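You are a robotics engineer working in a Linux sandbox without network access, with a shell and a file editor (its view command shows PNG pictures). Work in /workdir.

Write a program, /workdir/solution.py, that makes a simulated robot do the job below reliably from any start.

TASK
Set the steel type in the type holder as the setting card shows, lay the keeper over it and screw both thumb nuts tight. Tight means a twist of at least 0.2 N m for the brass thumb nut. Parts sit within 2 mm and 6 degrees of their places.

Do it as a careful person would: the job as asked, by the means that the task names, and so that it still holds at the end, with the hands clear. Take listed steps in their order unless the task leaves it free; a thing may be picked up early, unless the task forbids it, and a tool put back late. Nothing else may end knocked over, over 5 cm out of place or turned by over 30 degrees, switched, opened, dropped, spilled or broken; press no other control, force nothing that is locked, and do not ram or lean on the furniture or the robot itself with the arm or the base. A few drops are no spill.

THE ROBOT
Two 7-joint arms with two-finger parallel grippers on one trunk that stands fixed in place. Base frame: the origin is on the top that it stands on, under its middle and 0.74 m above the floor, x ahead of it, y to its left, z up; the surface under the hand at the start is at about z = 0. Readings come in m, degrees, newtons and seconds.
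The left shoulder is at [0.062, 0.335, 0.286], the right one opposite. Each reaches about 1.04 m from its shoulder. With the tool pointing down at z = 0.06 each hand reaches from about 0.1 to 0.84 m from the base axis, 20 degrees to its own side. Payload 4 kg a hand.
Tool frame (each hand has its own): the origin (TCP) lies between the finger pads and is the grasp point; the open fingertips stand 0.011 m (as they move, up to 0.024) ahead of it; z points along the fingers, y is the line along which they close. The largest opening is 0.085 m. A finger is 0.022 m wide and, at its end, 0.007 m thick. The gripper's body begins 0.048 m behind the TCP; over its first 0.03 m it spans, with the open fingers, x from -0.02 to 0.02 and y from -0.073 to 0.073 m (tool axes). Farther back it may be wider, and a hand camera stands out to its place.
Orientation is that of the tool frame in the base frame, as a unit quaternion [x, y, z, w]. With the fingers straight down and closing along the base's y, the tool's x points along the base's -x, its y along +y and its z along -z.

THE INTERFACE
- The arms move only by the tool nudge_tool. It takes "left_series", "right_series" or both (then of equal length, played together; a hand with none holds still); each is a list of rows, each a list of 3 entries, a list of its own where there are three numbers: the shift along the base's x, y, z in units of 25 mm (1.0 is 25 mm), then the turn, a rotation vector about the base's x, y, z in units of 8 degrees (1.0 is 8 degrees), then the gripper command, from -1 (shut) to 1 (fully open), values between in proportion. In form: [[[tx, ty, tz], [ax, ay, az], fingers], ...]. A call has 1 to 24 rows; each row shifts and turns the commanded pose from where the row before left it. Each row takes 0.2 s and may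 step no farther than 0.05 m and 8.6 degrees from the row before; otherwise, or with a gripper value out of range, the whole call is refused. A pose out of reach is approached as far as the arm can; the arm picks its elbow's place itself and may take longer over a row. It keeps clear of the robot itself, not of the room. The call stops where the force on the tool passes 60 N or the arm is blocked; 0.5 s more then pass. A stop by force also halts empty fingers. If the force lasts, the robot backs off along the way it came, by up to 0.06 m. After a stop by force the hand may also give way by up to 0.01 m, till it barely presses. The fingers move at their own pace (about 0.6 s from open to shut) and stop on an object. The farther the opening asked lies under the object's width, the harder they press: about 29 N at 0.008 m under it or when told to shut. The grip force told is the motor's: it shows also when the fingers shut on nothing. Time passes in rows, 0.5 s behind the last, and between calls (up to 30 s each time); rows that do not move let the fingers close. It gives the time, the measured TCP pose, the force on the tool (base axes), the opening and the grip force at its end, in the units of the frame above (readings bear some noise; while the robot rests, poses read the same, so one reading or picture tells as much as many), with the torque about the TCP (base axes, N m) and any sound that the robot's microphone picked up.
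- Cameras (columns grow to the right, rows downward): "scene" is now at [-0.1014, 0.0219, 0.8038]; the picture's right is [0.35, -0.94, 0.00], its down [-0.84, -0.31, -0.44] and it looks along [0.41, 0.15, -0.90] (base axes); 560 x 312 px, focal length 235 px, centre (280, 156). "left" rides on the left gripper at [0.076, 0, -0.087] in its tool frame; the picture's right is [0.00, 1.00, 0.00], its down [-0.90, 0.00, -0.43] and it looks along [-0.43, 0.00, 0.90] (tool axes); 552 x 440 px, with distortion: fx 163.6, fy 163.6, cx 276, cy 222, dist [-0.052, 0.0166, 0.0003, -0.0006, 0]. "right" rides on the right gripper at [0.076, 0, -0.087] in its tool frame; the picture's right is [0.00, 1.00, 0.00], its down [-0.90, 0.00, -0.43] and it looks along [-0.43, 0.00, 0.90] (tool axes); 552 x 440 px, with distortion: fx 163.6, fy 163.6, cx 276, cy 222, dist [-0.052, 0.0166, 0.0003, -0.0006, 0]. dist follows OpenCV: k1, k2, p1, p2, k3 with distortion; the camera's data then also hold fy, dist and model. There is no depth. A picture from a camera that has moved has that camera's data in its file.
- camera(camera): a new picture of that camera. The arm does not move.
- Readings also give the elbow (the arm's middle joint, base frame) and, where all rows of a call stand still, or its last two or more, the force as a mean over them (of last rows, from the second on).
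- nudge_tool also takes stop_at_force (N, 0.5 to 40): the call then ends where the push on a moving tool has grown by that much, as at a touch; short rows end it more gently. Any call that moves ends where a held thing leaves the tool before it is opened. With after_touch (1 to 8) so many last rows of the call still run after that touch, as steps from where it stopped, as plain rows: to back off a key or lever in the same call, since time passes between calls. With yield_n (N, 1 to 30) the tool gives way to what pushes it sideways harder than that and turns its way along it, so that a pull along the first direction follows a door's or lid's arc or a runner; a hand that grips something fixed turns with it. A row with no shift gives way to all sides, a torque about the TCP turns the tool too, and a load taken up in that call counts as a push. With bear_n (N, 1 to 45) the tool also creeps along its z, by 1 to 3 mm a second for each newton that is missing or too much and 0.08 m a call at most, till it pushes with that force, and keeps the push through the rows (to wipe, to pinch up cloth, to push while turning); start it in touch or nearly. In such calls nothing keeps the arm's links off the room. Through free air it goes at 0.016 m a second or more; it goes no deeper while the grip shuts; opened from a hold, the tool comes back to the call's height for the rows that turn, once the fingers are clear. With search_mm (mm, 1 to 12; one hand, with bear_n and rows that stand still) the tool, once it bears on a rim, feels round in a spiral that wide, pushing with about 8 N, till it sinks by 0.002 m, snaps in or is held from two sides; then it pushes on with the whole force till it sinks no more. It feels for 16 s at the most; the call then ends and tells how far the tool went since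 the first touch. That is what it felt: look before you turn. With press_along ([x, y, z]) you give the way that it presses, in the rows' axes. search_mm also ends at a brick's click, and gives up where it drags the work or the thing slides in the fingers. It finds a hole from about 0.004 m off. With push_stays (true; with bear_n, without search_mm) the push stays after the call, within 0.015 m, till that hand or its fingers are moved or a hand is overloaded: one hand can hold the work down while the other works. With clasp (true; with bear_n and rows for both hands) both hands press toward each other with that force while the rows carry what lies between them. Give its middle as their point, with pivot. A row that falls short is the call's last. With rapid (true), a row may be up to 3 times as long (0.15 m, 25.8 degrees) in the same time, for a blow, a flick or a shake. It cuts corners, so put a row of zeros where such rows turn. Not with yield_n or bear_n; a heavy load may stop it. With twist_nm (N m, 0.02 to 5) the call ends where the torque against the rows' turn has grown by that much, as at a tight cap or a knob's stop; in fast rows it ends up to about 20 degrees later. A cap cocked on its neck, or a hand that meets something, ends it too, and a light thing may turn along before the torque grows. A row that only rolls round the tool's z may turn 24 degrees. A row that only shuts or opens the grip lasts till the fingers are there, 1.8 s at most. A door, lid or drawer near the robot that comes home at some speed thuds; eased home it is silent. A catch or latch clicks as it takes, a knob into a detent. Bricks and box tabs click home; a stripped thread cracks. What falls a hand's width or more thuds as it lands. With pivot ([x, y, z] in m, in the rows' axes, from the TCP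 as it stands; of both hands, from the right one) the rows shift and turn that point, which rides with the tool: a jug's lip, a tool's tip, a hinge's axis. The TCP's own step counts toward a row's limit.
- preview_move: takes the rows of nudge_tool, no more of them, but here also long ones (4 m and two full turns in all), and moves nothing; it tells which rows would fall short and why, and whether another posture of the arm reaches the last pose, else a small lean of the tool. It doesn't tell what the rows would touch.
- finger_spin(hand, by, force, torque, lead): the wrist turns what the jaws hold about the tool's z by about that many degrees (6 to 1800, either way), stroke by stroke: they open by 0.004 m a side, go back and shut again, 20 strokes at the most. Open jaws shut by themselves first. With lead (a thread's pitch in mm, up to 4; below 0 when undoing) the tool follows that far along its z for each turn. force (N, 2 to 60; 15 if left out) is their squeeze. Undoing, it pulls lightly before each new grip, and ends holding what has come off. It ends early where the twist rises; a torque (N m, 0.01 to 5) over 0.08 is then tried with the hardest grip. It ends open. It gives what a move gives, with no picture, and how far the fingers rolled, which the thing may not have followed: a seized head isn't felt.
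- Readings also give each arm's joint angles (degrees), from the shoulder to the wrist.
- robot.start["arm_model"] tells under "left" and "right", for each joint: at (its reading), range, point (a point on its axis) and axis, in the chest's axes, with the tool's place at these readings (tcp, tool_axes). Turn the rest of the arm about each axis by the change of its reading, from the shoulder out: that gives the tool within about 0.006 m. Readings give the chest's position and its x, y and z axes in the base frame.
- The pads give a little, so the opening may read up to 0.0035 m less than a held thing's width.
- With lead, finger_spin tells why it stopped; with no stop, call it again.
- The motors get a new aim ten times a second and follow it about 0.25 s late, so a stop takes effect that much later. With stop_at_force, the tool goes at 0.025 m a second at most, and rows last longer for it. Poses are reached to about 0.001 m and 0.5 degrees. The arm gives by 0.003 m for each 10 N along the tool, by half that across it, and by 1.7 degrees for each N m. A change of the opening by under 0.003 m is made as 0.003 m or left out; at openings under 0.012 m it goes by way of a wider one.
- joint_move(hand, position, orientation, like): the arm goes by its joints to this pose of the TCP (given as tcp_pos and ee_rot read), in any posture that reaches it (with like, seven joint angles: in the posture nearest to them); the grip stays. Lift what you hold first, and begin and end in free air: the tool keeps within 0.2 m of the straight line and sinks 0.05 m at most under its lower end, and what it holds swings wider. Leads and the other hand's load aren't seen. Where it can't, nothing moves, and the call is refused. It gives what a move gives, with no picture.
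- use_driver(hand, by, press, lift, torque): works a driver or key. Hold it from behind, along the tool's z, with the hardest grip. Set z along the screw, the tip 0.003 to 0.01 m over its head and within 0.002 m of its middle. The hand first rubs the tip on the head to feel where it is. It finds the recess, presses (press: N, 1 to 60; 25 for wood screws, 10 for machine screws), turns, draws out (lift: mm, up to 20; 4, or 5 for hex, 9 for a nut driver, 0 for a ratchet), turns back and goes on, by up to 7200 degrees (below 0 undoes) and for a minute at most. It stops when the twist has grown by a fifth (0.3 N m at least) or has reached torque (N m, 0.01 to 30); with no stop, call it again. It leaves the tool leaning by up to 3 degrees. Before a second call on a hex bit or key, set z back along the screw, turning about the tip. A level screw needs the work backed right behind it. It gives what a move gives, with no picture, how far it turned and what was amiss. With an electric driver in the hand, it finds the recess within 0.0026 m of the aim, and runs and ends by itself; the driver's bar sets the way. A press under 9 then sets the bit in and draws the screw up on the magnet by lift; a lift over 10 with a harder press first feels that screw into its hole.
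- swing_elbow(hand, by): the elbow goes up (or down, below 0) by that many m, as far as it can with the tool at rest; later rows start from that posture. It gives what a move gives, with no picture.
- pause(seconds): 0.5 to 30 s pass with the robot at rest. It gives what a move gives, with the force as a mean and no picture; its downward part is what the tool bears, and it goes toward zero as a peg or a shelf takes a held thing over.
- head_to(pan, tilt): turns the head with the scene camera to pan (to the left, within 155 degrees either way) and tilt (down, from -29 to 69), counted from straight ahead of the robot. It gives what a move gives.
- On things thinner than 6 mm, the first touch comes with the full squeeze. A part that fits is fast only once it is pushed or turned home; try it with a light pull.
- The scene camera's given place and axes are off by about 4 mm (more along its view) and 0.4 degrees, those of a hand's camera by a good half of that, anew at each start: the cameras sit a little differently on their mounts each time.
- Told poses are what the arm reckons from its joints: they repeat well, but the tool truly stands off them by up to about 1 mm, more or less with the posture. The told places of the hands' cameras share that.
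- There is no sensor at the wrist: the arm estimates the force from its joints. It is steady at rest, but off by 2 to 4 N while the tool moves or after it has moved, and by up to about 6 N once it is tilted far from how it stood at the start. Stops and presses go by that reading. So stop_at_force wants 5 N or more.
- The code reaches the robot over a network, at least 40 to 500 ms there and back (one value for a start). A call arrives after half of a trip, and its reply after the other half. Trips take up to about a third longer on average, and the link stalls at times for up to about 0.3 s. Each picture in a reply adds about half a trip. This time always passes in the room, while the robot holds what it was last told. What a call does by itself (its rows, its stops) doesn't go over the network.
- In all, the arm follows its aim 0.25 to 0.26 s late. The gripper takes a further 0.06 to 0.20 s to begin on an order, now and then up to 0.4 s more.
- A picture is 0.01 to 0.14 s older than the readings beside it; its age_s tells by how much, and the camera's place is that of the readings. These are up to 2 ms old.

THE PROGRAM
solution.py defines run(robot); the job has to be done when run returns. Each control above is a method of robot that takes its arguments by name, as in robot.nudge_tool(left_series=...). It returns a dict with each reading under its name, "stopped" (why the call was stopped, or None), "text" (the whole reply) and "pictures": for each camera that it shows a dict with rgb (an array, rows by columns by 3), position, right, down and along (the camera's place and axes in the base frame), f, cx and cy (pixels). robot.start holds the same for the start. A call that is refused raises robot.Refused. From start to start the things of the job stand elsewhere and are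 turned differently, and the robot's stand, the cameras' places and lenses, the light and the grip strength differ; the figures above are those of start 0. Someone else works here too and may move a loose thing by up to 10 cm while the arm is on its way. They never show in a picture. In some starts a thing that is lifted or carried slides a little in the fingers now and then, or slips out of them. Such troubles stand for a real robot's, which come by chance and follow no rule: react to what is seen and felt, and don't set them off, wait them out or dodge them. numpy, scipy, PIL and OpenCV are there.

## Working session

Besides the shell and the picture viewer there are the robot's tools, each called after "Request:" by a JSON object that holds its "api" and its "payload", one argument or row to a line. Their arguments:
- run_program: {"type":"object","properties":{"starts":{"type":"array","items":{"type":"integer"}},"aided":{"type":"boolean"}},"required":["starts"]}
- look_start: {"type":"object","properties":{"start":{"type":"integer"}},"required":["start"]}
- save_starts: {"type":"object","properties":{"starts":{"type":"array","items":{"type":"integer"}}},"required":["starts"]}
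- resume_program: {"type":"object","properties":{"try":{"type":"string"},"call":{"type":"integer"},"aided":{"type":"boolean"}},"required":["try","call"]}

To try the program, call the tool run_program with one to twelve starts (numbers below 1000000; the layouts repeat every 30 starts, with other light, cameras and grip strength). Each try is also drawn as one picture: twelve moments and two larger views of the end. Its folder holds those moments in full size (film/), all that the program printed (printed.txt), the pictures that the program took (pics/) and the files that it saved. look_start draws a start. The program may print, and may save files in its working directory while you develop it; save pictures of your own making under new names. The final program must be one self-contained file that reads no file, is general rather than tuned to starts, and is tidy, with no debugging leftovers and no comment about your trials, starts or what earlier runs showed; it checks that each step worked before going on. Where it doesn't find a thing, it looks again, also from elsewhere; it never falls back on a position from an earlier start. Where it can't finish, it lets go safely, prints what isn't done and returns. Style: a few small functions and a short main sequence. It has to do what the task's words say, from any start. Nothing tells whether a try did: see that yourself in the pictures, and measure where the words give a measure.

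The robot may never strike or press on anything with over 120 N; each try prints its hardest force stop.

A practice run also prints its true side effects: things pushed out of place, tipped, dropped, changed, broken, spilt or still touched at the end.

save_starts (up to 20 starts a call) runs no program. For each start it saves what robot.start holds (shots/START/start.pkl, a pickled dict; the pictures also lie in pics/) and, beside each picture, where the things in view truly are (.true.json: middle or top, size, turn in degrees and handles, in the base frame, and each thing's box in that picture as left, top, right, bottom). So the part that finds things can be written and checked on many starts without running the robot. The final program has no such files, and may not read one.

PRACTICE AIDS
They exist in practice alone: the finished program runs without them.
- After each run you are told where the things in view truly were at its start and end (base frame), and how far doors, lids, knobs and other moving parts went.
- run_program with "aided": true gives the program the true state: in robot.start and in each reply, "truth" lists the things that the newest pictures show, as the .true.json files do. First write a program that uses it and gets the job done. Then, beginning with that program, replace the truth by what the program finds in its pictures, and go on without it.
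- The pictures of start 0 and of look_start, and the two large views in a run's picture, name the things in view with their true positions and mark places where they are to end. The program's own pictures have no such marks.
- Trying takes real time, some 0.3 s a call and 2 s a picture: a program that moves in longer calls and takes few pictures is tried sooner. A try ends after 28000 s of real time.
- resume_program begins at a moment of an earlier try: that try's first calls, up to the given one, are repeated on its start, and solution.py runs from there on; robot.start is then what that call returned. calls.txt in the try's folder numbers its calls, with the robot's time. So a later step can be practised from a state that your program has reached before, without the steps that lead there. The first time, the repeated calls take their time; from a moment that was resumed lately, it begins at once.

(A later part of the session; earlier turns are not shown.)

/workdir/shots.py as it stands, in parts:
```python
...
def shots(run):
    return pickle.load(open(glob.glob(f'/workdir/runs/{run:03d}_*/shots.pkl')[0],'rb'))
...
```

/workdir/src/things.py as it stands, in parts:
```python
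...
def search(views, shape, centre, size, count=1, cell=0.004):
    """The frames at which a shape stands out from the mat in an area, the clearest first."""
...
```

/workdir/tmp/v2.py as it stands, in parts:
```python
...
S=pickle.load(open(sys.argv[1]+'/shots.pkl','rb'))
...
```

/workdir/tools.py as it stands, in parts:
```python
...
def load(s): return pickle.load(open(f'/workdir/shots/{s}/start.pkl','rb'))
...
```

Request:
{"api": "run_program", "payload": {
  "starts": [1,4,6,10,12,15],
  "aided": true
}}

```text
start 1: the program ran to its end; ended at 1241 s after 494 calls; force stops 0; side effects: none; picture: runs/035_start1/film.png
truly, at the start (base frame, m): figure seven type middle [0.218, 0.098, 0.025], turned -91.0 degrees; dash type middle [0.217, 0.034, 0.025], turned -91.0 degrees; letter k type middle [0.216, 0.002, 0.025], turned -91.0 degrees; figure two type middle [0.278, 0.081, 0.025], turned -91.0 degrees; letter p type middle [0.277, 0.017, 0.025], turned -91.0 degrees; figure three type middle [0.211, -0.366, 0.025], turned -102.0 degrees; figure five type middle [0.205, -0.397, 0.025], turned -102.0 degrees; letter l type middle [0.199, -0.429, 0.025], turned -102.0 degrees; figure seven type middle [0.273, -0.362, 0.025], turned -102.0 degrees; figure four type middle [0.261, -0.425, 0.025], turned -102.0 degrees; type keeper middle [0.375, -0.177, 0.02], turned -112.0 degrees; brass thumb nut middle [0.374, 0.056, 0.008], turned -82.0 degrees; brass thumb nut middle [0.338, -0.343, 0.008], turned -100.0 degrees; setting card middle [0.567, -0.058, 0.133], turned -94.0 degrees; type holder leaflet middle [0.536, -0.543, 0.133], turned -78.0 degrees; letter f type middle [0.267, -0.394, 0.025], turned -102.0 degrees
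truly, at the end (base frame, m): figure seven type middle [0.218, 0.098, 0.025], turned -91.0 degrees; dash type middle [0.217, 0.034, 0.025], turned -91.0 degrees; letter k type middle [0.216, 0.002, 0.025], turned -91.0 degrees; figure two type middle [0.278, 0.081, 0.025], turned -91.0 degrees; letter p type middle [0.277, 0.017, 0.025], turned -91.0 degrees; figure three type middle [0.211, -0.366, 0.025], turned -102.0 degrees; figure five type middle [0.205, -0.397, 0.025], turned -102.0 degrees; letter l type middle [0.199, -0.429, 0.025], turned -102.0 degrees; figure seven type middle [0.273, -0.362, 0.025], turned -102.0 degrees; figure four type middle [0.261, -0.425, 0.025], turned -102.0 degrees; type keeper middle [0.245, -0.169, 0.039], turned -91.0 degrees; brass thumb nut middle [0.243, -0.275, 0.049], turned -19.0 degrees; brass thumb nut middle [0.245, -0.063, 0.049], turned -4.0 degrees

start 4: the program ran to its end; ended at 980 s after 434 calls; force stops 0; side effects: none; picture: runs/035_start4/film.png
truly, at the start (base frame, m): figure seven type middle [0.194, 0.456, 0.025], turned -69.0 degrees; dash type middle [0.217, 0.396, 0.025], turned -69.0 degrees; letter k type middle [0.229, 0.366, 0.025], turned -69.0 degrees; figure two type middle [0.256, 0.463, 0.025], turned -69.0 degrees; letter p type middle [0.279, 0.403, 0.025], turned -69.0 degrees; figure three type middle [0.149, -0.084, 0.025], turned -105.0 degrees; figure five type middle [0.141, -0.115, 0.025], turned -105.0 degrees; letter l type middle [0.133, -0.146, 0.025], turned -105.0 degrees; figure seven type middle [0.212, -0.084, 0.025], turned -105.0 degrees; figure four type middle [0.195, -0.146, 0.025], turned -105.0 degrees; type keeper middle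 [0.386, 0.159, 0.02], turned -87.0 degrees; brass thumb nut middle [0.305, 0.305, 0.008], turned -67.0 degrees; brass thumb nut middle [0.379, -0.081, 0.008], turned -97.0 degrees; keeper rest middle [0.386, 0.159, 0.009], turned -87.0 degrees; type holder middle [0.245, 0.13, 0.027], turned -90.0 degrees; letter f type middle [0.203, -0.115, 0.025], turned -105.0 degrees
truly, at the end (base frame, m): figure seven type middle [0.194, 0.456, 0.025], turned -69.0 degrees; dash type middle [0.217, 0.396, 0.025], turned -69.0 degrees; letter k type middle [0.229, 0.366, 0.025], turned -69.0 degrees; figure two type middle [0.256, 0.463, 0.025], turned -69.0 degrees; letter p type middle [0.279, 0.403, 0.025], turned -69.0 degrees; figure three type middle [0.149, -0.084, 0.025], turned -105.0 degrees; figure five type middle [0.141, -0.115, 0.025], turned -105.0 degrees; letter l type middle [0.133, -0.146, 0.025], turned -105.0 degrees; figure seven type middle [0.212, -0.084, 0.025], turned -105.0 degrees; figure four type middle [0.195, -0.146, 0.025], turned -105.0 degrees; type keeper middle [0.245, 0.128, 0.039], turned -89.0 degrees; brass thumb nut middle [0.246, 0.022, 0.049], turned 42.0 degrees; brass thumb nut middle [0.244, 0.234, 0.049], turned -62.0 degrees; outer plate middle [0.212, -0.807, 0.02], turned -90.0 degrees; push-on clip middle [0.267, -0.807, 0.019], turned -90.0 degrees; outer plate middle [0.322, -0.807, 0.02], turned -90.0 degrees

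start 6: the program ran to its end; ended at 1298 s after 563 calls; force stops 0; side effects: none; picture: runs/035_start6/film.png
truly, at the start (base frame, m): figure seven type middle [0.185, 0.428, 0.025], turned -113.0 degrees; dash type middle [0.16, 0.369, 0.025], turned -113.0 degrees; letter k type middle [0.147, 0.34, 0.025], turned -113.0 degrees; figure two type middle [0.234, 0.39, 0.025], turned -113.0 degrees; letter p type middle [0.209, 0.331, 0.025], turned -113.0 degrees; figure three type middle [0.077, -0.108, 0.025], turned -86.0 degrees; figure five type middle [0.08, -0.14, 0.025], turned -86.0 degrees; letter l type middle [0.082, -0.172, 0.025], turned -86.0 degrees; figure seven type middle [0.136, -0.088, 0.025], turned -86.0 degrees; figure four type middle [0.141, -0.152, 0.025], turned -86.0 degrees; type keeper middle [0.324, 0.15, 0.02], turned -111.0 degrees; brass thumb nut middle [0.321, 0.334, 0.008], turned -88.0 degrees; brass thumb nut middle [0.372, -0.009, 0.008], turned -58.0 degrees; keeper rest middle [0.324, 0.15, 0.009], turned -111.0 degrees; setting card middle [0.518, 0.302, 0.133], turned -93.0 degrees; type holder middle [0.195, 0.13, 0.027], turned -90.0 degrees
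truly, at the end (base frame, m): figure seven type middle [0.185, 0.428, 0.025], turned -113.0 degrees; dash type middle [0.16, 0.369, 0.025], turned -113.0 degrees; letter k type middle [0.147, 0.34, 0.025], turned -113.0 degrees; figure two type middle [0.234, 0.39, 0.025], turned -113.0 degrees; letter p type middle [0.209, 0.331, 0.025], turned -113.0 degrees; letter l type middle [0.082, -0.172, 0.025], turned -86.0 degrees; figure four type middle [0.141, -0.152, 0.025], turned -86.0 degrees; type keeper middle [0.195, 0.13, 0.039], turned -90.0 degrees; brass thumb nut middle [0.196, 0.023, 0.049], turned -5.0 degrees; brass thumb nut middle [0.194, 0.235, 0.049], turned 55.0 degrees; outer plate middle [0.162, -0.807, 0.02], turned -90.0 degrees; push-on clip middle [0.217, -0.807, 0.019], turned -90.0 degrees; outer plate middle [0.272, -0.807, 0.02], turned -90.0 degrees; plate board middle [0.245, -0.86, 0.011], turned -90.0 degrees; push-on clip middle [0.327, -0.807, 0.019], turned -90.0 degrees; inner plate middle [0.162, -0.913, 0.02], turned -90.0 degrees

start 10: the program ran to its end; ended at 1065 s after 495 calls; force stops 0; side effects: none; picture: runs/035_start10/film.png
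truly, at the start (base frame, m): figure seven type middle [0.198, 0.467, 0.025], turned -80.0 degrees; dash type middle [0.209, 0.404, 0.025], turned -80.0 degrees; letter k type middle [0.214, 0.372, 0.025], turned -80.0 degrees; figure two type middle [0.26, 0.462, 0.025], turned -80.0 degrees; letter p type middle [0.271, 0.399, 0.025], turned -80.0 degrees; figure three type middle [0.214, -0.113, 0.025], turned -109.0 degrees; figure five type middle [0.204, -0.143, 0.025], turned -109.0 degrees; letter l type middle [0.193, -0.173, 0.025], turned -109.0 degrees; figure seven type middle [0.276, -0.117, 0.025], turned -109.0 degrees; figure four type middle [0.255, -0.178, 0.025], turned -109.0 degrees; type keeper middle [0.338, 0.142, 0.02], turned -99.0 degrees; brass thumb nut middle [0.363, 0.311, 0.008], turned -78.0 degrees; brass thumb nut middle [0.422, -0.002, 0.008], turned -95.0 degrees; setting card middle [0.516, 0.36, 0.133], turned -93.0 degrees; type holder leaflet middle [0.582, -0.105, 0.133], turned -84.0 degrees; letter r type middle [0.225, -0.083, 0.025], turned -109.0 degrees
truly, at the end (base frame, m): dash type middle [0.209, 0.404, 0.025], turned -80.0 degrees; letter k type middle [0.214, 0.372, 0.025], turned -80.0 degrees; figure two type middle [0.26, 0.462, 0.025], turned -80.0 degrees; letter p type middle [0.271, 0.399, 0.025], turned -80.0 degrees; figure three type middle [0.214, -0.113, 0.025], turned -109.0 degrees; figure five type middle [0.204, -0.143, 0.025], turned -109.0 degrees; letter l type middle [0.193, -0.173, 0.025], turned -109.0 degrees; figure seven type middle [0.276, -0.117, 0.025], turned -109.0 degrees; figure four type middle [0.255, -0.178, 0.025], turned -109.0 degrees; type keeper middle [0.248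, 0.121, 0.039], turned -91.0 degrees; brass thumb nut middle [0.245, 0.015, 0.049], turned -83.0 degrees; brass thumb nut middle [0.251, 0.227, 0.049], turned -61.0 degrees; outer plate middle [0.212, -0.807, 0.02], turned -90.0 degrees; push-on clip middle [0.267, -0.807, 0.019], turned -90.0 degrees; outer plate middle [0.322, -0.807, 0.02], turned -90.0 degrees; inner plate middle [0.212, -0.913, 0.02], turned -90.0 degrees

start 12: the program ran to its end; ended at 987 s after 453 calls; force stops 0; side effects: none; picture: runs/035_start12/film.png
truly, at the start (base frame, m): figure seven type middle [0.176, 0.42, 0.025], turned -55.0 degrees; dash type middle [0.212, 0.367, 0.025], turned -55.0 degrees; letter k type middle [0.231, 0.341, 0.025], turned -55.0 degrees; figure two type middle [0.234, 0.441, 0.025], turned -55.0 degrees; letter p type middle [0.271, 0.388, 0.025], turned -55.0 degrees; figure three type middle [0.158, -0.122, 0.025], turned -73.0 degrees; figure five type middle [0.167, -0.153, 0.025], turned -73.0 degrees; letter l type middle [0.176, -0.183, 0.025], turned -73.0 degrees; figure seven type middle [0.21, -0.089, 0.025], turned -73.0 degrees; figure four type middle [0.229, -0.151, 0.025], turned -73.0 degrees; type keeper middle [0.395, 0.151, 0.02], turned -103.0 degrees; brass thumb nut middle [0.305, 0.199, 0.008], turned -79.0 degrees; brass thumb nut middle [0.289, -0.115, 0.008], turned -89.0 degrees; setting card middle [0.592, 0.328, 0.133], turned -89.0 degrees; keeper rest middle [0.395, 0.151, 0.009], turned -103.0 degrees; figure one type middle [0.253, 0.415, 0.025], turned -55.0 degrees
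truly, at the end (base frame, m): dash type middle [0.212, 0.367, 0.025], turned -55.0 degrees; letter k type middle [0.231, 0.341, 0.025], turned -55.0 degrees; figure two type middle [0.234, 0.441, 0.025], turned -55.0 degrees; letter p type middle [0.271, 0.388, 0.025], turned -55.0 degrees; figure three type middle [0.158, -0.122, 0.025], turned -73.0 degrees; figure five type middle [0.167, -0.153, 0.025], turned -73.0 degrees; letter l type middle [0.176, -0.183, 0.025], turned -73.0 degrees; figure seven type middle [0.21, -0.089, 0.025], turned -73.0 degrees; figure four type middle [0.229, -0.151, 0.025], turned -73.0 degrees; type keeper middle [0.242, 0.131, 0.039], turned -91.0 degrees; brass thumb nut middle [0.244, 0.237, 0.049], turned 72.0 degrees; brass thumb nut middle [0.242, 0.025, 0.049], turned -97.0 degrees; outer plate middle [0.212, -0.807, 0.02], turned -90.0 degrees; push-on clip middle [0.267, -0.807, 0.019], turned -90.0 degrees; outer plate middle [0.322, -0.807, 0.02], turned -90.0 degrees; inner plate middle [0.212, -0.913, 0.02], turned -90.0 degrees

start 15: the program ran to its end; ended at 1010 s after 464 calls; force stops 0; side effects: none; picture: runs/035_start15/film.png
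truly, at the start (base frame, m): figure seven type middle [0.186, 0.412, 0.025], turned -104.0 degrees; dash type middle [0.171, 0.35, 0.025], turned -104.0 degrees; letter k type middle [0.163, 0.319, 0.025], turned -104.0 degrees; figure two type middle [0.24, 0.382, 0.025], turned -104.0 degrees; letter p type middle [0.225, 0.32, 0.025], turned -104.0 degrees; figure three type middle [0.118, -0.142, 0.025], turned -81.0 degrees; figure five type middle [0.123, -0.174, 0.025], turned -81.0 degrees; letter l type middle [0.128, -0.205, 0.025], turned -81.0 degrees; figure seven type middle [0.174, -0.116, 0.025], turned -81.0 degrees; figure four type middle [0.185, -0.18, 0.025], turned -81.0 degrees; type keeper middle [0.276, 0.125, 0.02], turned -86.0 degrees; brass thumb nut middle [0.325, 0.357, 0.008], turned -116.0 degrees; brass thumb nut middle [0.334, -0.082, 0.008], turned -125.0 degrees; setting card middle [0.486, 0.325, 0.133], turned -86.0 degrees; type holder leaflet middle [0.528, -0.124, 0.133], turned -86.0 degrees; keeper rest middle [0.276, 0.125, 0.009], turned -86.0 degrees
truly, at the end (base frame, m): figure seven type middle [0.186, 0.412, 0.025], turned -104.0 degrees; dash type middle [0.171, 0.35, 0.025], turned -104.0 degrees; letter k type middle [0.163, 0.319, 0.025], turned -104.0 degrees; figure two type middle [0.24, 0.382, 0.025], turned -104.0 degrees; letter p type middle [0.225, 0.32, 0.025], turned -104.0 degrees; figure three type middle [0.118, -0.142, 0.025], turned -81.0 degrees; figure five type middle [0.123, -0.174, 0.025], turned -81.0 degrees; letter l type middle [0.128, -0.205, 0.025], turned -81.0 degrees; figure seven type middle [0.174, -0.116, 0.025], turned -81.0 degrees; figure four type middle [0.185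, -0.18, 0.025], turned -81.0 degrees; type keeper middle [0.195, 0.129, 0.039], turned -90.0 degrees; brass thumb nut middle [0.194, 0.024, 0.049], turned 168.0 degrees; brass thumb nut middle [0.195, 0.236, 0.049], turned -1.0 degrees; outer plate middle [0.162, -0.807, 0.02], turned -90.0 degrees; push-on clip middle [0.217, -0.807, 0.019], turned -90.0 degrees; outer plate middle [0.272, -0.807, 0.02], turned -90.0 degrees
```

```bash
cd /workdir; for s in 1 4 6 10 12 15; do echo "--- $s"; grep -E "STROKE|ABOVE| spin |TROUBLE" runs/035_start$s/log.txt | sed -E 's/^\[[^]]*\] +//; s/STROKE //; s/fingers rolled: //' | cut -c1-130; done | head -130
```

```text
--- 1
TROUBLE the keeper is no longer where it was call 95
ABOVE 7.5
# 211 spin [245.0, -65.1, 73.4] 0.0412 ['1030.0']
# 212 spin [245.0, -65.6, 71.7] 0.0412 ['713.0']
# 213 spin [245.1, -65.6, 71.4] 0.0412 ['223.0']
0.25 stop 0 turned -60 open 0.05 shut -0.01 end 0.02 pause 0.01 opened 0.02 pause 0.02 grip 41.3 nut 0.05 145.0
0.4 stop 0 turned -60 open -0.05 shut 0.18 end 0.02 pause -0.01 opened -0.01 pause 0.02 grip 40.6 nut 0.05 85.0
1.0 stop 0 turned -60 open -0.08 shut -0.12 end 0.09 pause 0.14 opened -0.01 pause -0.01 grip 40.7 nut 0.049 25.0
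0.25 stop 1 turned -19 open -0.09 shut -0.02 end -0.34 pause -0.21 opened -0.05 pause -0.06 grip 40.4 nut 0.049 10.0
0.4 stop 1 turned -15 open 0.13 shut 0.1 end -0.07 pause 0.01 opened 0.0 pause 0.04 grip 41.2 nut 0.049 1.0
1.0 stop 0 turned -59 open -0.18 shut 0.04 end 0.39 pause 0.2 opened -0.01 pause 0.0 grip 40.8 nut 0.049 -1.0
0.25 stop 1 turned -5 open 0.01 shut -0.08 end -0.39 pause -0.22 opened -0.08 pause -0.07 grip 40.6 nut 0.049 2.0
0.4 stop 1 turned -10 open -0.03 shut -0.03 end -0.32 pause -0.21 opened -0.14 pause -0.15 grip 41.2 nut 0.049 2.0
1.0 stop 0 turned -59 open 0.02 shut -0.02 end 0.35 pause -0.05 opened -0.01 pause -0.02 grip 40.4 nut 0.049 0.0
0.25 stop 1 turned -3 open -0.15 shut -0.17 end -0.23 pause -0.11 opened -0.05 pause -0.04 grip 40.7 nut 0.049 0.0
0.4 stop 0 turned -59 open 0.0 shut 0.14 end 0.38 pause 0.2 opened -0.05 pause -0.03 grip 40.3 nut 0.049 -2.0
1.0 stop 0 turned -60 open 0.07 shut 0.05 end 0.49 pause 0.28 opened 0.04 pause 0.03 grip 41.3 nut 0.049 -3.0
0.25 stop 1 turned -2 open -0.1 shut -0.12 end -0.2 pause -0.02 opened 0.02 pause 0.02 grip 41.4 nut 0.049 -3.0
0.4 stop 1 turned -20 open 0.05 shut 0.06 end -0.1 pause 0.03 opened 0.04 pause 0.05 grip 40.9 nut 0.049 -3.0
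1.0 stop 0 turned -59 open 0.1 shut 0.13 end 0.21 pause 0.1 opened 0.08 pause 0.08 grip 40.6 nut 0.049 -4.0
0.25 stop 1 turned -1 open -0.16 shut -0.14 end -0.33 pause -0.18 opened -0.02 pause 0.0 grip 40.7 nut 0.049 -4.0
ABOVE 5.5
# 382 spin [243.6, -275.9, 72.3] 0.0412 ['990.0']
# 383 spin [243.1, -276.6, 72.2] 0.0412 ['227.0']
# 384 spin [243.5, -276.8, 71.3] 0.0412 ['199.0']
0.25 stop 0 turned -60 open 0.11 shut 0.09 end -0.02 pause -0.01 opened -0.04 pause -0.01 grip 40.7 nut 0.052 -66.0
0.4 stop 0 turned -60 open 0.12 shut 0.13 end 0.19 pause 0.18 opened 0.03 pause 0.02 grip 40.9 nut 0.051 -126.0
1.0 stop 0 turned -60 open 0.16 shut 0.15 end 0.28 pause 0.27 opened 0.14 pause 0.12 grip 40.8 nut 0.051 175.0
0.25 stop 1 turned -15 open 0.07 shut -0.07 end 0.05 pause 0.12 opened 0.08 pause 0.08 grip 40.6 nut 0.051 160.0
0.4 stop 0 turned -60 open 0.1 shut 0.09 end -0.08 pause -0.1 opened -0.15 pause -0.16 grip 40.6 nut 0.051 100.0
1.0 stop 0 turned -60 open 0.18 shut 0.24 end 0.22 pause 0.21 opened 0.0 pause -0.02 grip 40.8 nut 0.051 40.0
0.25 stop 0 turned -60 open 0.19 shut 0.26 end 0.35 pause 0.35 opened 0.27 pause 0.29 grip 40.8 nut 0.051 -20.0
0.4 stop 0 turned -60 open 0.31 shut 0.15 end 0.14 pause 0.15 opened 0.12 pause 0.12 grip 41.4 nut 0.05 -79.0
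1.0 stop 0 turned -60 open -0.02 shut 0.06 end 0.07 pause 0.08 opened 0.08 pause 0.08 grip 40.7 nut 0.05 -139.0
0.25 stop 0 turned -60 open 0.03 shut -0.02 end 0.17 pause 0.17 opened 0.01 pause 0.02 grip 40.7 nut 0.05 161.0
0.4 stop 0 turned -60 open -0.03 shut -0.09 end 0.12 pause 0.13 opened 0.2 pause 0.2 grip 40.3 nut 0.05 101.0
1.0 stop 0 turned -60 open 0.34 shut 0.23 end 0.25 pause 0.2 opened 0.16 pause 0.19 grip 40.8 nut 0.05 42.0
0.25 stop 0 turned -60 open 0.19 shut 0.12 end 0.28 pause 0.27 opened 0.06 pause 0.07 grip 40.1 nut 0.049 -19.0
--- 4
ABOVE 6.9
# 133 spin [244.4, 234.6, 74.3] 0.0413 ['990.0']
# 134 spin [244.7, 234.9, 73.0] 0.0413 ['900.0']
# 135 spin [244.7, 234.8, 73.4] 0.0413 ['270.0', 'stopped: the twist at the wrist rose to the torque asked for']
0.25 stop 1 turned -1 open -0.01 shut -0.09 end -0.11 pause 0.06 opened 0.09 pause 0.09 grip 39.0 nut 0.049 -55.0
0.4 stop 1 turned -17 open -0.02 shut 0.03 end -0.05 pause -0.07 opened 0.03 pause 0.03 grip 38.5 nut 0.049 -55.0
1.0 stop 0 turned -59 open 0.22 shut 0.27 end 0.34 pause 0.13 opened 0.14 pause 0.14 grip 38.5 nut 0.049 -57.0
0.25 stop 1 turned -2 open -0.04 shut -0.01 end -0.19 pause -0.06 opened -0.01 pause 0.0 grip 39.2 nut 0.049 -56.0
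0.4 stop 1 turned -17 open -0.12 shut 0.04 end 0.12 pause 0.27 opened -0.04 pause -0.04 grip 38.9 nut 0.049 -57.0
1.0 stop 0 turned -59 open 0.03 shut 0.11 end 0.21 pause 0.17 opened -0.11 pause -0.12 grip 38.8 nut 0.049 -58.0
0.25 stop 1 turned -2 open -0.11 shut -0.06 end -0.12 pause 0.01 opened 0.03 pause 0.03 grip 38.7 nut 0.049 -58.0
0.4 stop 0 turned -59 open 0.06 shut 0.2 end 0.11 pause 0.11 opened 0.21 pause 0.21 grip 38.5 nut 0.049 -59.0
1.0 stop 0 turned -60 open 0.2 shut 0.2 end 0.28 pause 0.18 opened 0.15 pause 0.15 grip 39.0 nut 0.049 -60.0
0.25 stop 1 turned -2 open 0.14 shut 0.17 end -0.14 pause 0.05 opened 0.02 pause 0.02 grip 39.0 nut 0.049 -60.0
0.4 stop 1 turned -50 open 0.12 shut 0.17 end 0.01 pause 0.18 opened 0.25 pause 0.26 grip 39.2 nut 0.049 -61.0
1.0 stop 0 turned -59 open 0.18 shut 0.12 end 0.18 pause 0.08 opened 0.06 pause 0.06 grip 38.7 nut 0.049 -61.0
0.25 stop 1 turned -1 open -0.1 shut -0.21 end -0.1 pause 0.09 opened 0.02 pause 0.02 grip 39.2 nut 0.049 -61.0
0.4 stop 1 turned -21 open 0.15 shut 0.13 end 0.03 pause 0.07 opened 0.07 pause 0.07 grip 38.7 nut 0.049 -62.0
1.0 stop 0 turned -60 open -0.04 shut -0.08 end 0.09 pause -0.01 opened 0.02 pause 0.02 grip 38.8 nut 0.049 -63.0
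0.25 stop 1 turned -1 open 0.0 shut 0.02 end 0.02 pause 0.08 opened 0.1 pause 0.1 grip 38.5 nut 0.049 -63.0
ABOVE 7.5
# 299 spin [244.8, 21.8, 76.3] 0.0416 ['1010.0']
# 300 spin [244.9, 21.1, 75.0] 0.0416 ['900.0']
# 301 spin [245.2, 21.5, 74.9] 0.0416 ['270.0', 'stopped: the twist at the wrist rose to the torque asked for']
0.25 stop 1 turned -5 open 0.03 shut 0.02 end -0.21 pause -0.08 opened 0.02 pause 0.02 grip 38.2 nut 0.049 53.0
0.4 stop 0 turned -59 open 0.04 shut 0.11 end 0.26 pause -0.11 opened -0.11 pause -0.11 grip 38.3 nut 0.049 48.0
1.0 stop 0 turned -60 open 0.1 shut 0.01 end 0.48 pause 0.39 opened 0.14 pause 0.14 grip 39.0 nut 0.049 47.0
0.25 stop 1 turned -4 open 0.04 shut 0.05 end -0.24 pause -0.01 opened 0.0 pause 0.0 grip 38.6 nut 0.049 47.0
0.4 stop 1 turned -17 open -0.06 shut 0.01 end -0.14 pause 0.08 opened 0.06 pause 0.06 grip 38.7 nut 0.049 47.0
1.0 stop 0 turned -59 open 0.0 shut -0.06 end 0.42 pause 0.41 opened 0.13 pause 0.13 grip 38.3 nut 0.049 46.0
0.25 stop 1 turned -1 open 0.07 shut 0.21 end -0.05 pause 0.12 opened 0.11 pause 0.1 grip 37.9 nut 0.049 46.0
0.4 stop 1 turned -19 open 0.03 shut 0.05 end -0.03 pause 0.06 opened -0.02 pause -0.02 grip 39.0 nut 0.049 46.0
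1.0 stop 0 turned -59 open -0.03 shut 0.04 end 0.23 pause 0.22 opened 0.06 pause 0.07 grip 38.8 nut 0.049 45.0
0.25 stop 1 turned -2 open -0.03 shut 0.08 end -0.25 pause -0.12 opened 0.04 pause 0.05 grip 38.5 nut 0.049 45.0
0.4 stop 1 turned -18 open 0.01 shut 0.03 end 0.0 pause 0.06 opened 0.08 pause 0.08 grip 38.7 nut 0.049 45.0
1.0 stop 0 turned -59 open -0.01 shut 0.07 end 0.09 pause -0.04 opened -0.07 pause -0.07 grip 38.3 nut 0.049 44.0
0.25 stop 1 turned -2 open 0.14 shut 0.05 end -0.09 pause 0.13 opened 0.09 pause 0.1 grip 38.5 nut 0.049 44.0
0.4 stop 0 turned -59 open -0.05 shut 0.19 end 0.17 pause 0.05 opened 0.02 pause 0.02 grip 38.9 nut 0.049 43.0
1.0 stop 0 turned -60 open -0.21 shut -0.29 end -0.05 pause -0.04 opened -0.16 pause -0.16 grip 39.1 nut 0.049 42.0
0.25 stop 1 turned -1 open 0.11 shut 0.03 end -0.1 pause 0.07 opened 0.08 pause 0.08 grip 38.8 nut 0.049 42.0
--- 6
ABOVE 7.3
# 130 spin [195.7, 235.1, 75.7] 0.0412 ['990.0']
# 131 spin [194.3, 235.9, 73.0] 0.0412 ['900.0']
# 132 spin [194.6, 235.8, 72.5] 0.0415 ['284.0', 'stopped: the twist at the wrist rose to the torque asked for']
0.25 stop 1 turned -1 open -0.06 shut -0.15 end -0.23 pause -0.13 opened 0.01 pause 0.0 grip 37.6 nut 0.049 64.0
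0.4 stop 1 turned -15 open -0.04 shut -0.01 end -0.21 pause -0.06 opened -0.06 pause -0.06 grip 38.2 nut 0.049 63.0
1.0 stop 0 turned -59 open -0.04 shut 0.04 end 0.27 pause 0.22 opened 0.04 pause 0.05 grip 37.8 nut 0.049 62.0
0.25 stop 1 turned -1 open -0.07 shut -0.12 end -0.17 pause 0.11 opened 0.03 pause 0.03 grip 37.6 nut 0.049 62.0
0.4 stop 1 turned -20 open -0.02 shut -0.03 end -0.16 pause -0.11 opened -0.03 pause -0.01 grip 37.7 nut 0.049 61.0
1.0 stop 0 turned -59 open 0.04 shut 0.04 end 0.25 pause 0.14 opened 0.04 pause 0.04 grip 37.7 nut 0.049 60.0
0.25 stop 1 turned -2 open 0.01 shut 0.06 end -0.22 pause -0.02 opened -0.01 pause -0.01 grip 37.9 nut 0.049 60.0
0.4 stop 0 turned -60 open 0.11 shut 0.2 end 0.08 pause -0.06 opened -0.1 pause -0.1 grip 37.6 nut 0.049 58.0
1.0 stop 0 turned -60 open -0.13 shut -0.15 end 0.14 pause 0.0 opened -0.03 pause -0.01 grip 37.8 nut 0.049 57.0
0.25 stop 1 turned -2 open -0.04 shut -0.06 end -0.26 pause -0.02 opened -0.01 pause -0.02 grip 37.4 nut 0.049 57.0
0.4 stop 1 turned -2 open -0.09 shut -0.04 end -0.33 pause -0.04 opened -0.01 pause -0.01 grip 37.8 nut 0.049 57.0
1.0 stop 0 turned -59 open -0.03 shut -0.04 end 0.11 pause 0.01 opened -0.07 pause -0.06 grip 37.9 nut 0.049 55.0
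0.25 stop 1 turned -2 open -0.03 shut -0.06 end -0.34 pause -0.15 opened -0.15 pause -0.15 grip 37.6 nut 0.049 56.0
0.4 stop 1 turned -3 open -0.06 shut -0.01 end -0.19 pause 0.06 opened -0.07 pause -0.06 grip 37.9 nut 0.049 56.0
1.0 stop 0 turned -59 open -0.03 shut -0.05 end 0.1 pause 0.02 opened -0.08 pause -0.07 grip 38.2 nut 0.049 54.0
0.25 stop 1 turned -2 open -0.05 shut -0.07 end -0.27 pause 0.02 opened 0.05 pause 0.05 grip 37.8 nut 0.049 54.0
TROUBLE the nut in the hand and the keeper cannot be made out call 345
ABOVE 7.8
# 427 spin [195.7, 22.9, 75.7] 0.0415 ['1010.0']
# 428 spin [196.1, 22.9, 73.7] 0.0415 ['900.0']
# 429 spin [196.2, 22.7, 73.5] 0.0412 ['245.0', 'stopped: the twist at the wrist rose to the torque asked for']
0.25 stop 1 turned -1 open -0.1 shut 0.05 end -0.21 pause -0.05 opened 0.03 pause 0.03 grip 37.9 nut 0.049 6.0
0.4 stop 0 turned -59 open -0.05 shut 0.08 end 0.18 pause 0.1 opened 0.01 pause -0.01 grip 37.8 nut 0.049 2.0
1.0 stop 0 turned -60 open -0.09 shut -0.04 end 0.1 pause 0.01 opened -0.06 pause -0.05 grip 38.1 nut 0.049 0.0
0.25 stop 1 turned -1 open -0.02 shut -0.07 end -0.1 pause 0.01 opened -0.08 pause -0.08 grip 37.9 nut 0.049 0.0
0.4 stop 1 turned -2 open -0.04 shut -0.11 end -0.08 pause -0.01 opened 0.01 pause 0.01 grip 37.9 nut 0.049 0.0
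1.0 stop 0 turned -60 open -0.06 shut -0.01 end 0.16 pause 0.17 opened 0.03 pause 0.02 grip 38.4 nut 0.049 -2.0
0.25 stop 1 turned -1 open -0.01 shut -0.02 end -0.1 pause -0.02 opened 0.01 pause 0.03 grip 37.6 nut 0.049 -1.0
0.4 stop 1 turned -2 open -0.02 shut -0.05 end -0.22 pause -0.06 opened -0.06 pause -0.07 grip 37.6 nut 0.049 -1.0
1.0 stop 0 turned -59 open 0.01 shut -0.1 end 0.21 pause 0.24 opened -0.03 pause -0.02 grip 37.8 nut 0.049 -3.0
0.25 stop 1 turned -1 open -0.07 shut -0.09 end -0.19 pause -0.03 opened -0.05 pause -0.04 grip 37.8 nut 0.049 -3.0
0.4 stop 1 turned -6 open 0.01 shut 0.06 end -0.13 pause 0.05 opened 0.0 pause 0.0 grip 37.4 nut 0.049 -3.0
1.0 stop 0 turned -60 open 0.01 shut -0.02 end 0.21 pause 0.13 opened -0.01 pause -0.01 grip 37.5 nut 0.049 -4.0
0.25 stop 1 turned -2 open -0.02 shut -0.06 end -0.37 pause -0.06 opened -0.07 pause -0.08 grip 37.7 nut 0.049 -4.0
0.4 stop 1 turned -4 open 0.06 shut -0.04 end -0.22 pause -0.12 opened -0.11 pause -0.11 grip 37.2 nut 0.049 -4.0
1.0 stop 0 turned -59 open -0.11 shut 0.12 end 0.23 pause 0.18 opened -0.01 pause -0.02 grip 37.2 nut 0.049 -5.0
0.25 stop 1 turned -2 open -0.08 shut -0.01 end -0.23 pause -0.12 opened 0.01 pause 0.01 grip 38.0 nut 0.049 -5.0
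--- 10
ABOVE 9.0
# 160 spin [251.4, 227.3, 76.8] 0.0414 ['990.0']
# 161 spin [251.5, 228.1, 74.0] 0.0414 ['900.0']
# 162 spin [251.5, 227.4, 72.8] 0.0414 ['270.0', 'stopped: the twist at the wrist rose to the torque asked for']
0.25 stop 1 turned -3 open -0.14 shut -0.18 end -0.38 pause -0.22 opened -0.15 pause -0.18 grip 33.0 nut 0.049 -53.0
0.4 stop 1 turned -9 open -0.13 shut -0.07 end -0.24 pause -0.14 opened -0.11 pause -0.12 grip 32.6 nut 0.049 -53.0
1.0 stop 0 turned -59 open -0.11 shut -0.12 end 0.08 pause -0.06 opened -0.14 pause -0.16 grip 33.0 nut 0.049 -57.0
```

```bash
cd /workdir && cat > tmp/n2.py <<'EOF'
import re,glob
for f in sorted(glob.glob('runs/035_start*/log.txt')):
    prev=None; out=[]
    for l in open(f):
        if 'ABOVE' in l: 
            if out: print(f[9:17],' '.join(out))
            out=[l.split()[-1]]; prev=None
        m=re.search(r'spin \[.*?, ([\d.]+)\] .*rolled: ([\d.]+)(.*)',l)
        if m: out.append(f"s{float(m[2]):.0f}{'!' if 'stopped' in m[3] else ''}")
        m=re.search(r'STROKE (\S+) stop (\d) turned (\S+).* nut (\S+) (\S+)',l)
        if m:
            yaw=float(m[5]); d=None if prev is None else round((prev-yaw)%360); prev=yaw
            if m[1]=='0.25': out.append(f"[{m[3] if m[2]=='1' else 'no'}/{d}/{m[4][3:]}]")
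    print(f[9:17],' '.join(out))
EOF
python3 tmp/n2.py; grep -h "TROUBLE" runs/035_start*/log.txt; grep -B14 "cannot be made out" runs/035_start6/log.txt | cut -c1-160;  grep -B6 "no longer" runs/035_start1/log.txt | cut -c1-160
```

```text
start1/l 7.5 s1030 s713 s223 [no/None/5] [-19/15/49] [-5/357/49] [-3/0/49] [-2/0/49] [-1/0/49]
start1/l 5.5 s990 s227 s199 [no/None/52] [-15/15/51] [no/60/51] [no/60/5] [no/61/49]
start10/ 9.0 s990 s900 s270! [-3/None/49] [-2/359/49] [-11/0/49] [-15/0/49] [-2/0/49] [-5/0/49]
start10/ 7.8 s1030 s900 s218! [-14/None/49] [-2/359/49] [-1/0/49] [-1/0/49] [-1/0/49] [-4/0/49]
start12/ 6.7 s990 s900 s245! [-1/None/49] [-2/0/49] [-4/0/49] [-5/359/49] [-2/0/49] [-2/0/49]
start12/ 7.5 s1030 s772 s336! [-1/None/49] [-9/0/49] [-3/358/49] [-11/359/49] [-1/0/49]
start15/ 7.6 s990 s623 [no/None/51] [no/60/5] [no/60/5] [-39/15/49] [-12/0/49] [-14/0/49]
start15/ 6.9 s1030 s619 [no/None/51] [no/59/5] [-3/3/5] [-26/27/49] [-12/0/49] [-39/1/49]
start4/l 6.9 s990 s900 s270! [-1/None/49] [-2/359/49] [-2/0/49] [-2/0/49] [-1/0/49] [-1/0/49]
start4/l 7.5 s1010 s900 s270! [-5/None/49] [-4/0/49] [-1/0/49] [-2/0/49] [-2/0/49] [-1/0/49]
start6/l 7.3 s990 s900 s284! [-1/None/49] [-1/0/49] [-2/0/49] [-2/0/49] [-2/359/49] [-2/0/49]
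start6/l 7.8 s1010 s900 s245! [-1/None/49] [-1/0/49] [-1/359/49] [-1/0/49] [-2/0/49] [-2/0/49]
[193s 131] TROUBLE the keeper is no longer where it was call 95
[752s 709] TROUBLE the nut in the hand and the keeper cannot be made out call 345
[695s 653]      align calibrate 0.89 [-0.0, 0.0, 0.0] [0. 0. 0.]
[695s 653] calibrated left [-1.4  -0.29  1.21  0.    0.11  0.05  0.07] type holder err [1.6, 1.5] yaw 0.1 tilt 0 shot 40
[701s 657] == call 300 nut ('left', 'pick', array([  0.32,   0.33,   0.03, -90.  ,   0.  ]), 'place', array([   0.2 ,    0.02,    0.08, -159.91,   -0.  ]), 'goa
[704s 659]      align confirm 1.0 [0.8, 1.0, 0.0] [ 0.  0. -0.]
[704s 659]   confirm ([0.8, 1.0, 0.0], 'brass thumb nut err [0.6, 0.2, 0.0] yaw 88.0 tilt 0') shot 40
[714s 665]   picked w 0.0275
[728s 683]      align take_aim 0.73 [-0.1, 0.3, -0.7] [-0.    0.    0.06]
[728s 683]      align see_held 0.29 [0.6, 1.3, -1.1] [-0. -0.  0.]
[736s 692]      align take_aim 0.85 [-0.1, -0.1, 0.4] [-0.    0.    0.04]
[736s 692]      align see_held 0.0 [0.0, -0.0, -0.0] [-0. -0.  0.]
[744s 701]      align take_aim 0.93 [0.2, -0.1, 0.3] [-0.    0.    0.03]
[744s 701]      align see_held 0.0 [0.0, -0.0, -0.0] [-0. -0.  0.]
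[752s 709]      align take_aim 1.0 [-0.2, -0.1, 0.8] [-0.  0. -0.]
[752s 709]      align see_held 0.0 [0.0, 0.0, -0.0] [-0. -0.  0.]
[752s 709] TROUBLE the nut in the hand and the keeper cannot be made out call 345
[182s 123]      align calibrate 0.96 [-2.6, 0.6, 0.0] [0.   0.   0.12]
[182s 123]      align calibrate 0.96 [-0.0, 0.0, 0.0] [0. 0. 0.]
[182s 123] calibrated left [ 1.06 -1.88 -0.96 -0.01  0.01  0.02  0.12] type holder err [0.6, 1.4] yaw 0.0 tilt 0 shot 15
[189s 128] == call 92 keeper ('left', 'pick', array([ 0.37, -0.18,  0.04, 68.1 ,  0.  ]), 'place', array([ 0.24, -0.17,  0.05, 89.9 , -0.  ]), 'goal', [245.0, -
[193s 131]      align confirm 0.4 [0.0, 0.0, 0.0] [0.   0.   0.09]
[193s 131]   confirm None shot 15
[193s 131] TROUBLE the keeper is no longer where it was call 95
```

```bash
cd /workdir && cat > tmp/n3.py <<'EOF'
import re,glob
for f in sorted(glob.glob('runs/02[3-9]_start*/log.txt')+glob.glob('runs/03[0-4]_start*/log.txt')):
    out=[]; tot=0
    for l in open(f):
        m=re.search(r'spin \[.*?, ([\d.]+)\] .*rolled: (-?[\d.]+)(.*)',l)
        if m: out.append(f"{float(m[2]):.0f}{'!' if 'stopped' in m[3] else ''}"); tot+=float(m[2])
        m=re.search(r'resists (\w+) turned (\S+)',l)
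        if m: out.append(f"[{m[2] if m[1]=='True' else 'no'}]")
        m=re.search(r'tighten (\w+)',l)
        if m: print(f[5:16].replace('_start',':').split('/')[0],' '.join(out),'=',int(tot),'' if m[1]=='True' else 'FALSE',end=' | '); out=[]; tot=0
print()
EOF
python3 tmp/n3.py | fold -w 200
```

```text
025:11 970 910 540 319 [no] 84 = 2823 FALSE | 025:17 980 900 280! [-5] = 2160  | 025:17 1030 900 258! [-1] = 2188  | 028:11 970 910 285! = 2165 FALSE | 028:11 -760 -720 -720 -180 980 900 271! [no] 22!
 [-42] = -207  | 028:11 1000 900 256! [-3] = 2156  | 028:20 970 900 [no] 99! [-8] = 1969  | 028:28 970 900 310! [-10] = 2180  | 028:3 1020 [no] 322 [no] 350 [no] 293 [no] 169! [no] 2! [no] = 2156 FALS
E | 028:9 1000 900 270! [-1] = 2170  | 029:18 970 910 281! [-9] = 2161  | 029:18 1030 900 230! [-30] = 2160  | 029:19 980 371 [no] 645! [-10] = 1996  | 029:19 1030 877 [no] 126! [-8] = 2033  | 029:20 
970 900 295! = 2165 FALSE | 029:20 -770 -720 -720 -540 -540 -540 -142 1000 890 270! [-9] = -1812  | 029:20 1030 910 255! [-6] = 2195  | 029:22 1030 900 218! [-6] = 2148  | 029:22 990 890 270! [-14] = 
2150  | 029:26 1000 900 330! [-13] = 2230  | 029:26 1000 910 421! [-30] = 2331  | 029:28 970 900 310! [-16] = 2180  | 029:28 1030 910 230! [-13] = 2170  | 029:3 1010 900 245! [-2] = 2155  | 029:3 880 
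900 373! [-3] = 2153  | 029:5 980 900 271! [-9] = 2151  | 029:5 1010 900 244! [-9] = 2154  | 030:8 980 900 270! [-59] = 2150  | 033:11 970 910 282! [-3] = 2162  | 033:11 1000 900 284! [-12] = 2184  | 
033:12 980 900 270! [-2] = 2150  | 033:12 1030 900 244! [-3] = 2174  | 033:13 1030 910 [no] 52! [-11] = 1992  | 033:13 980 900 277! [-6] = 2157  | 033:14 980 900 271! [-3] = 2151  | 033:14 1030 898 [n
o] 70! [-5] = 1998  | 033:15 1000 900 347! [-3] = 2247  | 033:15 1030 910 233! [-12] = 2173  | 033:16 990 900 276! [-2] = 2166  | 033:16 1010 900 312! [-15] = 2222  | 033:17 990 900 259! [-3] = 2149  
| 033:17 1030 900 219! [-1] = 2149  | 033:21 980 900 271! [-2] = 2151  | 033:21 1030 900 218! [-3] = 2148  | 034:1 1030 524 [-40] = 1554  | 034:1 990 900 270! [-2] = 2160  | 034:10 990 900 [-31] = 189
0  | 034:10 1030 900 219! [-5] = 2149  | 034:2 990 900 270! [-5] = 2160  | 034:2 1030 900 [no] 42! [-2] = 1972  | 034:4 990 900 284! [-7] = 2174  | 034:4 1020 900 244! [-6] = 2164  | 034:6 990 900 270
! [-2] = 2160  | 034:6 1030 910 [no] 72! [-2] = 2012  | 034:7 990 900 271! [-3] = 2161  | 
```

```bash
cd /workdir && cat tmp/v2.py; cat > tmp/v4.py <<'EOF'
import pickle,sys,cv2,numpy as np
ims=[]
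for a in sys.argv[1:]:
    run,ids=a.split(':'); S=pickle.load(open(f'runs/{run}/shots.pkl','rb'))
    for i in map(int,ids.split(',')):
        im=np.ascontiguousarray(S[i]['pic']['rgb'][:,:,::-1]); cv2.putText(im,f'{run} {i} {S[i]["tag"]}',(4,14),0,.45,(0,0,255)); ims.append(im)
ims+=[ims[0]*0]*(-len(ims)%2)
cv2.imwrite('tmp/v.png',np.vstack([np.hstack(ims[i:i+2]) for i in range(0,len(ims),2)]))
EOF
./py tmp/v4.py 035_start6:41,43 035_start1:15 034_start7:185
```

```text
from off import *
import cv2
S=pickle.load(open(sys.argv[1]+'/shots.pkl','rb'))
ims=[S[int(i)]['pic']['rgb'] for i in sys.argv[2:]]
while len(ims)%2: ims.append(ims[0]*0)
cv2.imwrite('tmp/v.png',np.vstack([np.hstack(ims[i:i+2]) for i in range(0,len(ims),2)])[...,::-1])
```

View /workdir/tmp/v.png

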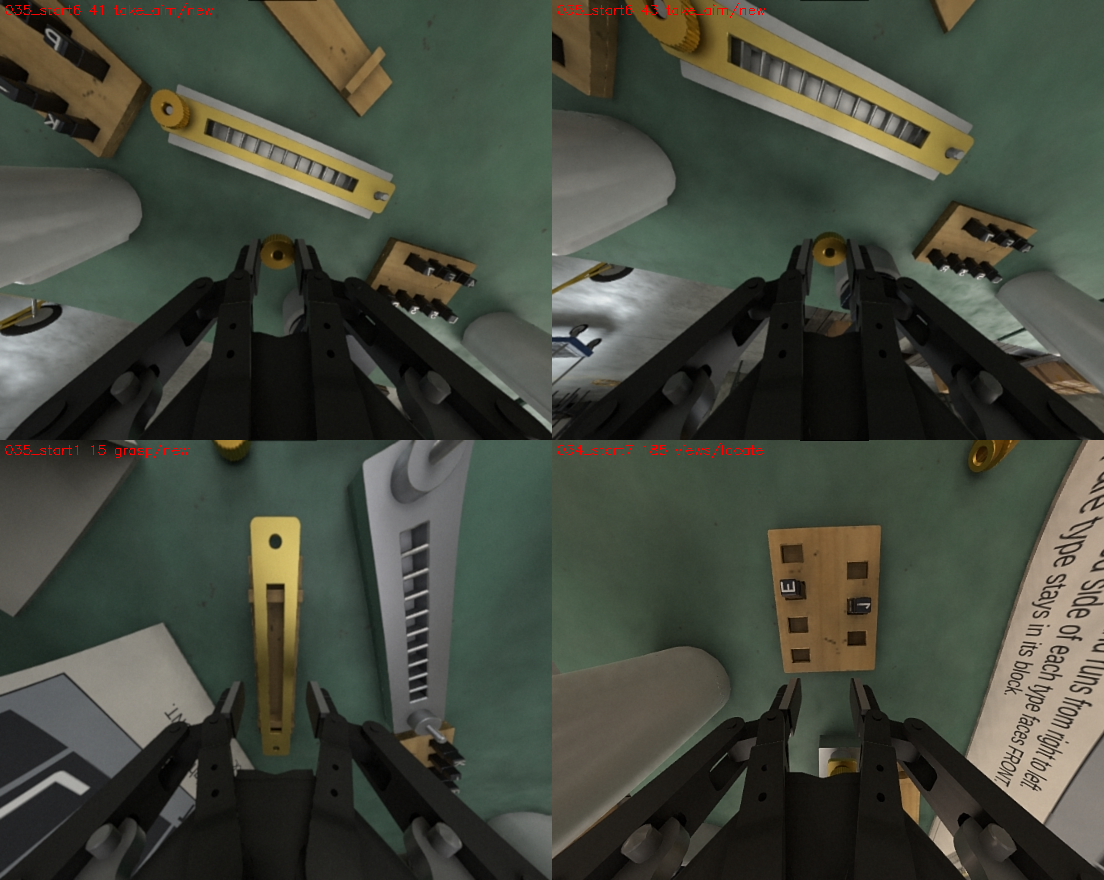

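```bash
cd /workdir && for k in keeper nut; do echo "$k confirm:"; for f in runs/02[5-9]_start*/log.txt runs/03[0-5]_start*/log.txt; do awk -v K=$k '/== call/{k=$6} /align confirm/{if(k==K) printf "%s ",$5}' $f; done | tr ' ' '\n' | sort -n | head -24 | tr '\n' ' '; echo; echo "$k held:";  for f in runs/02[5-9]_start*/log.txt runs/03[0-5]_start*/log.txt; do awk -v K=$k '/== call/{k=$6} /align see_held/{if(k==K) printf "%s ",$5}' $f; done | tr ' ' '\n' | sort -n | head -24 | tr '\n' ' '; echo; done; grep -h -A0 "no longer" runs/02[5-9]_start*/log.txt runs/03[1-3]_start*/log.txt | cut -c1-100; grep -B8 -A12 "nut is no longer" runs/034_start7/log.txt | cut -c1-200
```

```text
keeper confirm:
0.08 0.09 0.28 0.4 0.45 0.46 0.53 0.54 0.6 0.63 0.64 0.65 0.66 0.66 0.67 0.68 0.7 0.71 0.71 0.72 0.74 0.74 0.74 0.74 
keeper held:
0.69 0.69 0.7 0.75 0.76 0.77 0.81 0.84 0.9 0.91 0.92 0.96 0.96 0.96 0.96 0.96 0.97 0.97 0.97 0.97 0.98 0.98 0.98 0.98 
nut confirm:
0.0 0.0 0.0 0.0 0.0 0.0 0.0 0.0 0.0 0.0 0.0 0.94 0.94 0.94 0.94 1.0 1.0 1.0 1.0 1.0 1.0 1.0 1.0 1.0 
nut held:
0.0 0.0 0.0 0.29 0.29 0.36 0.36 0.36 0.43 0.43 0.43 0.47 0.5 0.5 0.5 0.5 0.5 0.5 0.5 0.5 0.54 0.54 0.56 0.57 
[429s 361] TROUBLE the type is no longer where it was call 297
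--
[459s 385] TROUBLE the type is no longer where it was call 317
--
[487s 408] TROUBLE the type is no longer where it was call 337
--
[517s 435] TROUBLE the type is no longer where it was call 358
--
[813s 753] TROUBLE the keeper is no longer where it was call 594
--
[848s 784] TROUBLE the keeper is no longer where it was call 624
--
[873s 805] TROUBLE the keeper is no longer where it was call 645
--
[969s 903] TROUBLE the nut is no longer where it was call 710
--
[554s 455] TROUBLE the type is no longer where it was call 319
--
[574s 472] TROUBLE the type is no longer where it was call 330
--
[594s 487] TROUBLE the type is no longer where it was call 341
--
[614s 505] TROUBLE the type is no longer where it was call 352
--
[634s 522] TROUBLE the type is no longer where it was call 363
--
[653s 537] TROUBLE the type is no longer where it was call 374
--
[368s 302] TROUBLE the type is no longer where it was call 260
--
[382s 313] TROUBLE the type is no longer where it was call 271
--
[396s 326] TROUBLE the type is no longer where it was call 282
--
[410s 338] TROUBLE the type is no longer where it was call 293
--
[424s 351] TROUBLE the type is no longer where it was call 304
--
[439s 364] TROUBLE the type is no longer where it was call 315
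--
[422s 385] TROUBLE the type is no longer where it was call 287
--
[444s 402] TROUBLE the type is no longer where it was call 300
--
[466s 419] TROUBLE the type is no longer where it was call 313
--
[476s 492] TROUBLE the type is no longer where it was call 396
--
[491s 504] TROUBLE the type is no longer where it was call 407
--
[506s 516] TROUBLE the type is no longer where it was call 418
--
[521s 528] TROUBLE the type is no longer where it was call 429
--
[536s 539] TROUBLE the type is no longer where it was call 440
--
[551s 550] TROUBLE the type is no longer where it was call 451
--
[261s 225] TROUBLE the type is no longer where it was call 156
--
[276s 240] TROUBLE the type is no longer where it was call 167
--
[291s 256] TROUBLE the type is no longer where it was call 178
--
[306s 274] TROUBLE the type is no longer where it was call 189
--
[321s 290] TROUBLE the type is no longer where it was call 200
--
[336s 307] TROUBLE the type is no longer where it was call 211
--
[343s 318] TROUBLE the type is no longer where it was call 248
--
[359s 336] TROUBLE the type is no longer where it was call 259
--
[376s 351] TROUBLE the type is no longer where it was call 270
--
[392s 367] TROUBLE the type is no longer where it was call 281
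--
[408s 384] TROUBLE the type is no longer where it was call 292
--
[425s 400] TROUBLE the type is no longer where it was call 303
--
[441s 417] TROUBLE the type is no longer where it was call 314
--
[1259s 1357] TROUBLE the nut is no longer where it was call 638
--
[1274s 1370] TROUBLE the nut is no longer where it was call 650
--
[1286s 1381] TROUBLE the nut is no longer where it was call 662
--
[1298s 1392] TROUBLE the nut is no longer where it was call 674
--
[1310s 1402] TROUBLE the nut is no longer where it was call 686
--
[1322s 1413] TROUBLE the nut is no longer where it was call 698
--
[1334s 1424] TROUBLE the nut is no longer where it was call 710
[1112s 903]      align lay_keeper 0.96 [-0.0, -0.1, 0.0] [0.   0.   0.06]
[1112s 903]      align lay_keeper 0.85 [-0.2, -0.0, -0.8] [-0.    0.08 -0.28]
[1112s 903]   seated True [-0.2, 0.1, 35.7] 0.1 type keeper err [-0.2, -0.9, -0.6] yaw -0.4 tilt 0 type holder err [-0.3, -0.1] yaw -0.1 tilt 0
[1118s 908]      align find_again 1.0 [-0.6, -1.3, 0.0] [ 0.  0. -0.]
[1118s 908] find_again nut True brass thumb nut err [-0.1, 0.2, 0.0] yaw 78.0 tilt 0 shot 113
[1121s 911] == call 803 nut ('right', 'pick', array([  0.3 ,   0.29,   0.03, -90.  ,   0.  ]), 'place', array([  0.24,   0.23,   0.08, -20.08,  -0.  ]), 'goal', [244.8, 234.9, 53.2], 'cost', 0, 'of', 
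[1123s 914]      align confirm 0.0 [0.0, 0.0, 0.0] [ 0.  0. -0.]
[1123s 914]   confirm None shot 114
[1123s 914] TROUBLE the nut is no longer where it was call 806
[1132s 921]      align find_again 0.94 [0.3, 0.1, 0.0] [ 0.    0.   -0.07]
[1132s 921] find_again holder True type holder err [-0.2, -0.4] yaw -0.1 tilt 0 shot 115
[1137s 926]      align find_again 1.0 [1.7, -1.5, 0.0] [ 0.    0.   -0.47]
[1137s 926] find_again type block True type block err [0.1, -0.7, -0.5] yaw -0.5 tilt 0 shot 116
[1190s 965]   finds [(1.05, [334.5, 253.5, 14.7]), (1.04, [334.1, 253.5, 14.0]), (-0.63, [258.2, 243.8, 43.1])]
[1190s 970]   refined [333.1, 252.9, 13.0] up [-0. -1.  0.] border [0.4] filled [0.58] views 5
[1190s 970]   closely at [302.9, 291.2, 8.0] False shot 122
[1264s 1027]   finds [(1.87, [334.3, 247.9, 15.0]), (0.44, [252.6, 221.7, 40.3]), (0.44, [252.4, 220.8, 40.2])]
[1324s 1067]   finds [(1.85, [334.9, 248.4, 13.7]), (1.84, [335.4, 248.2, 13.1]), (-0.59, [373.7, 291.4, 67.5])]
[1324s 1073]   refined [334.4, 248.0, 8.0] up [ 0. -0.  1.] border [0.86] filled [0.93] views 5
[1324s 1073]      align settle 0.75 [0.8, -0.6, -0.9] [ 0. -0. -0.]
[1324s 1073]   closely at [334.3, 247.9, 15.0] True shot 132
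```

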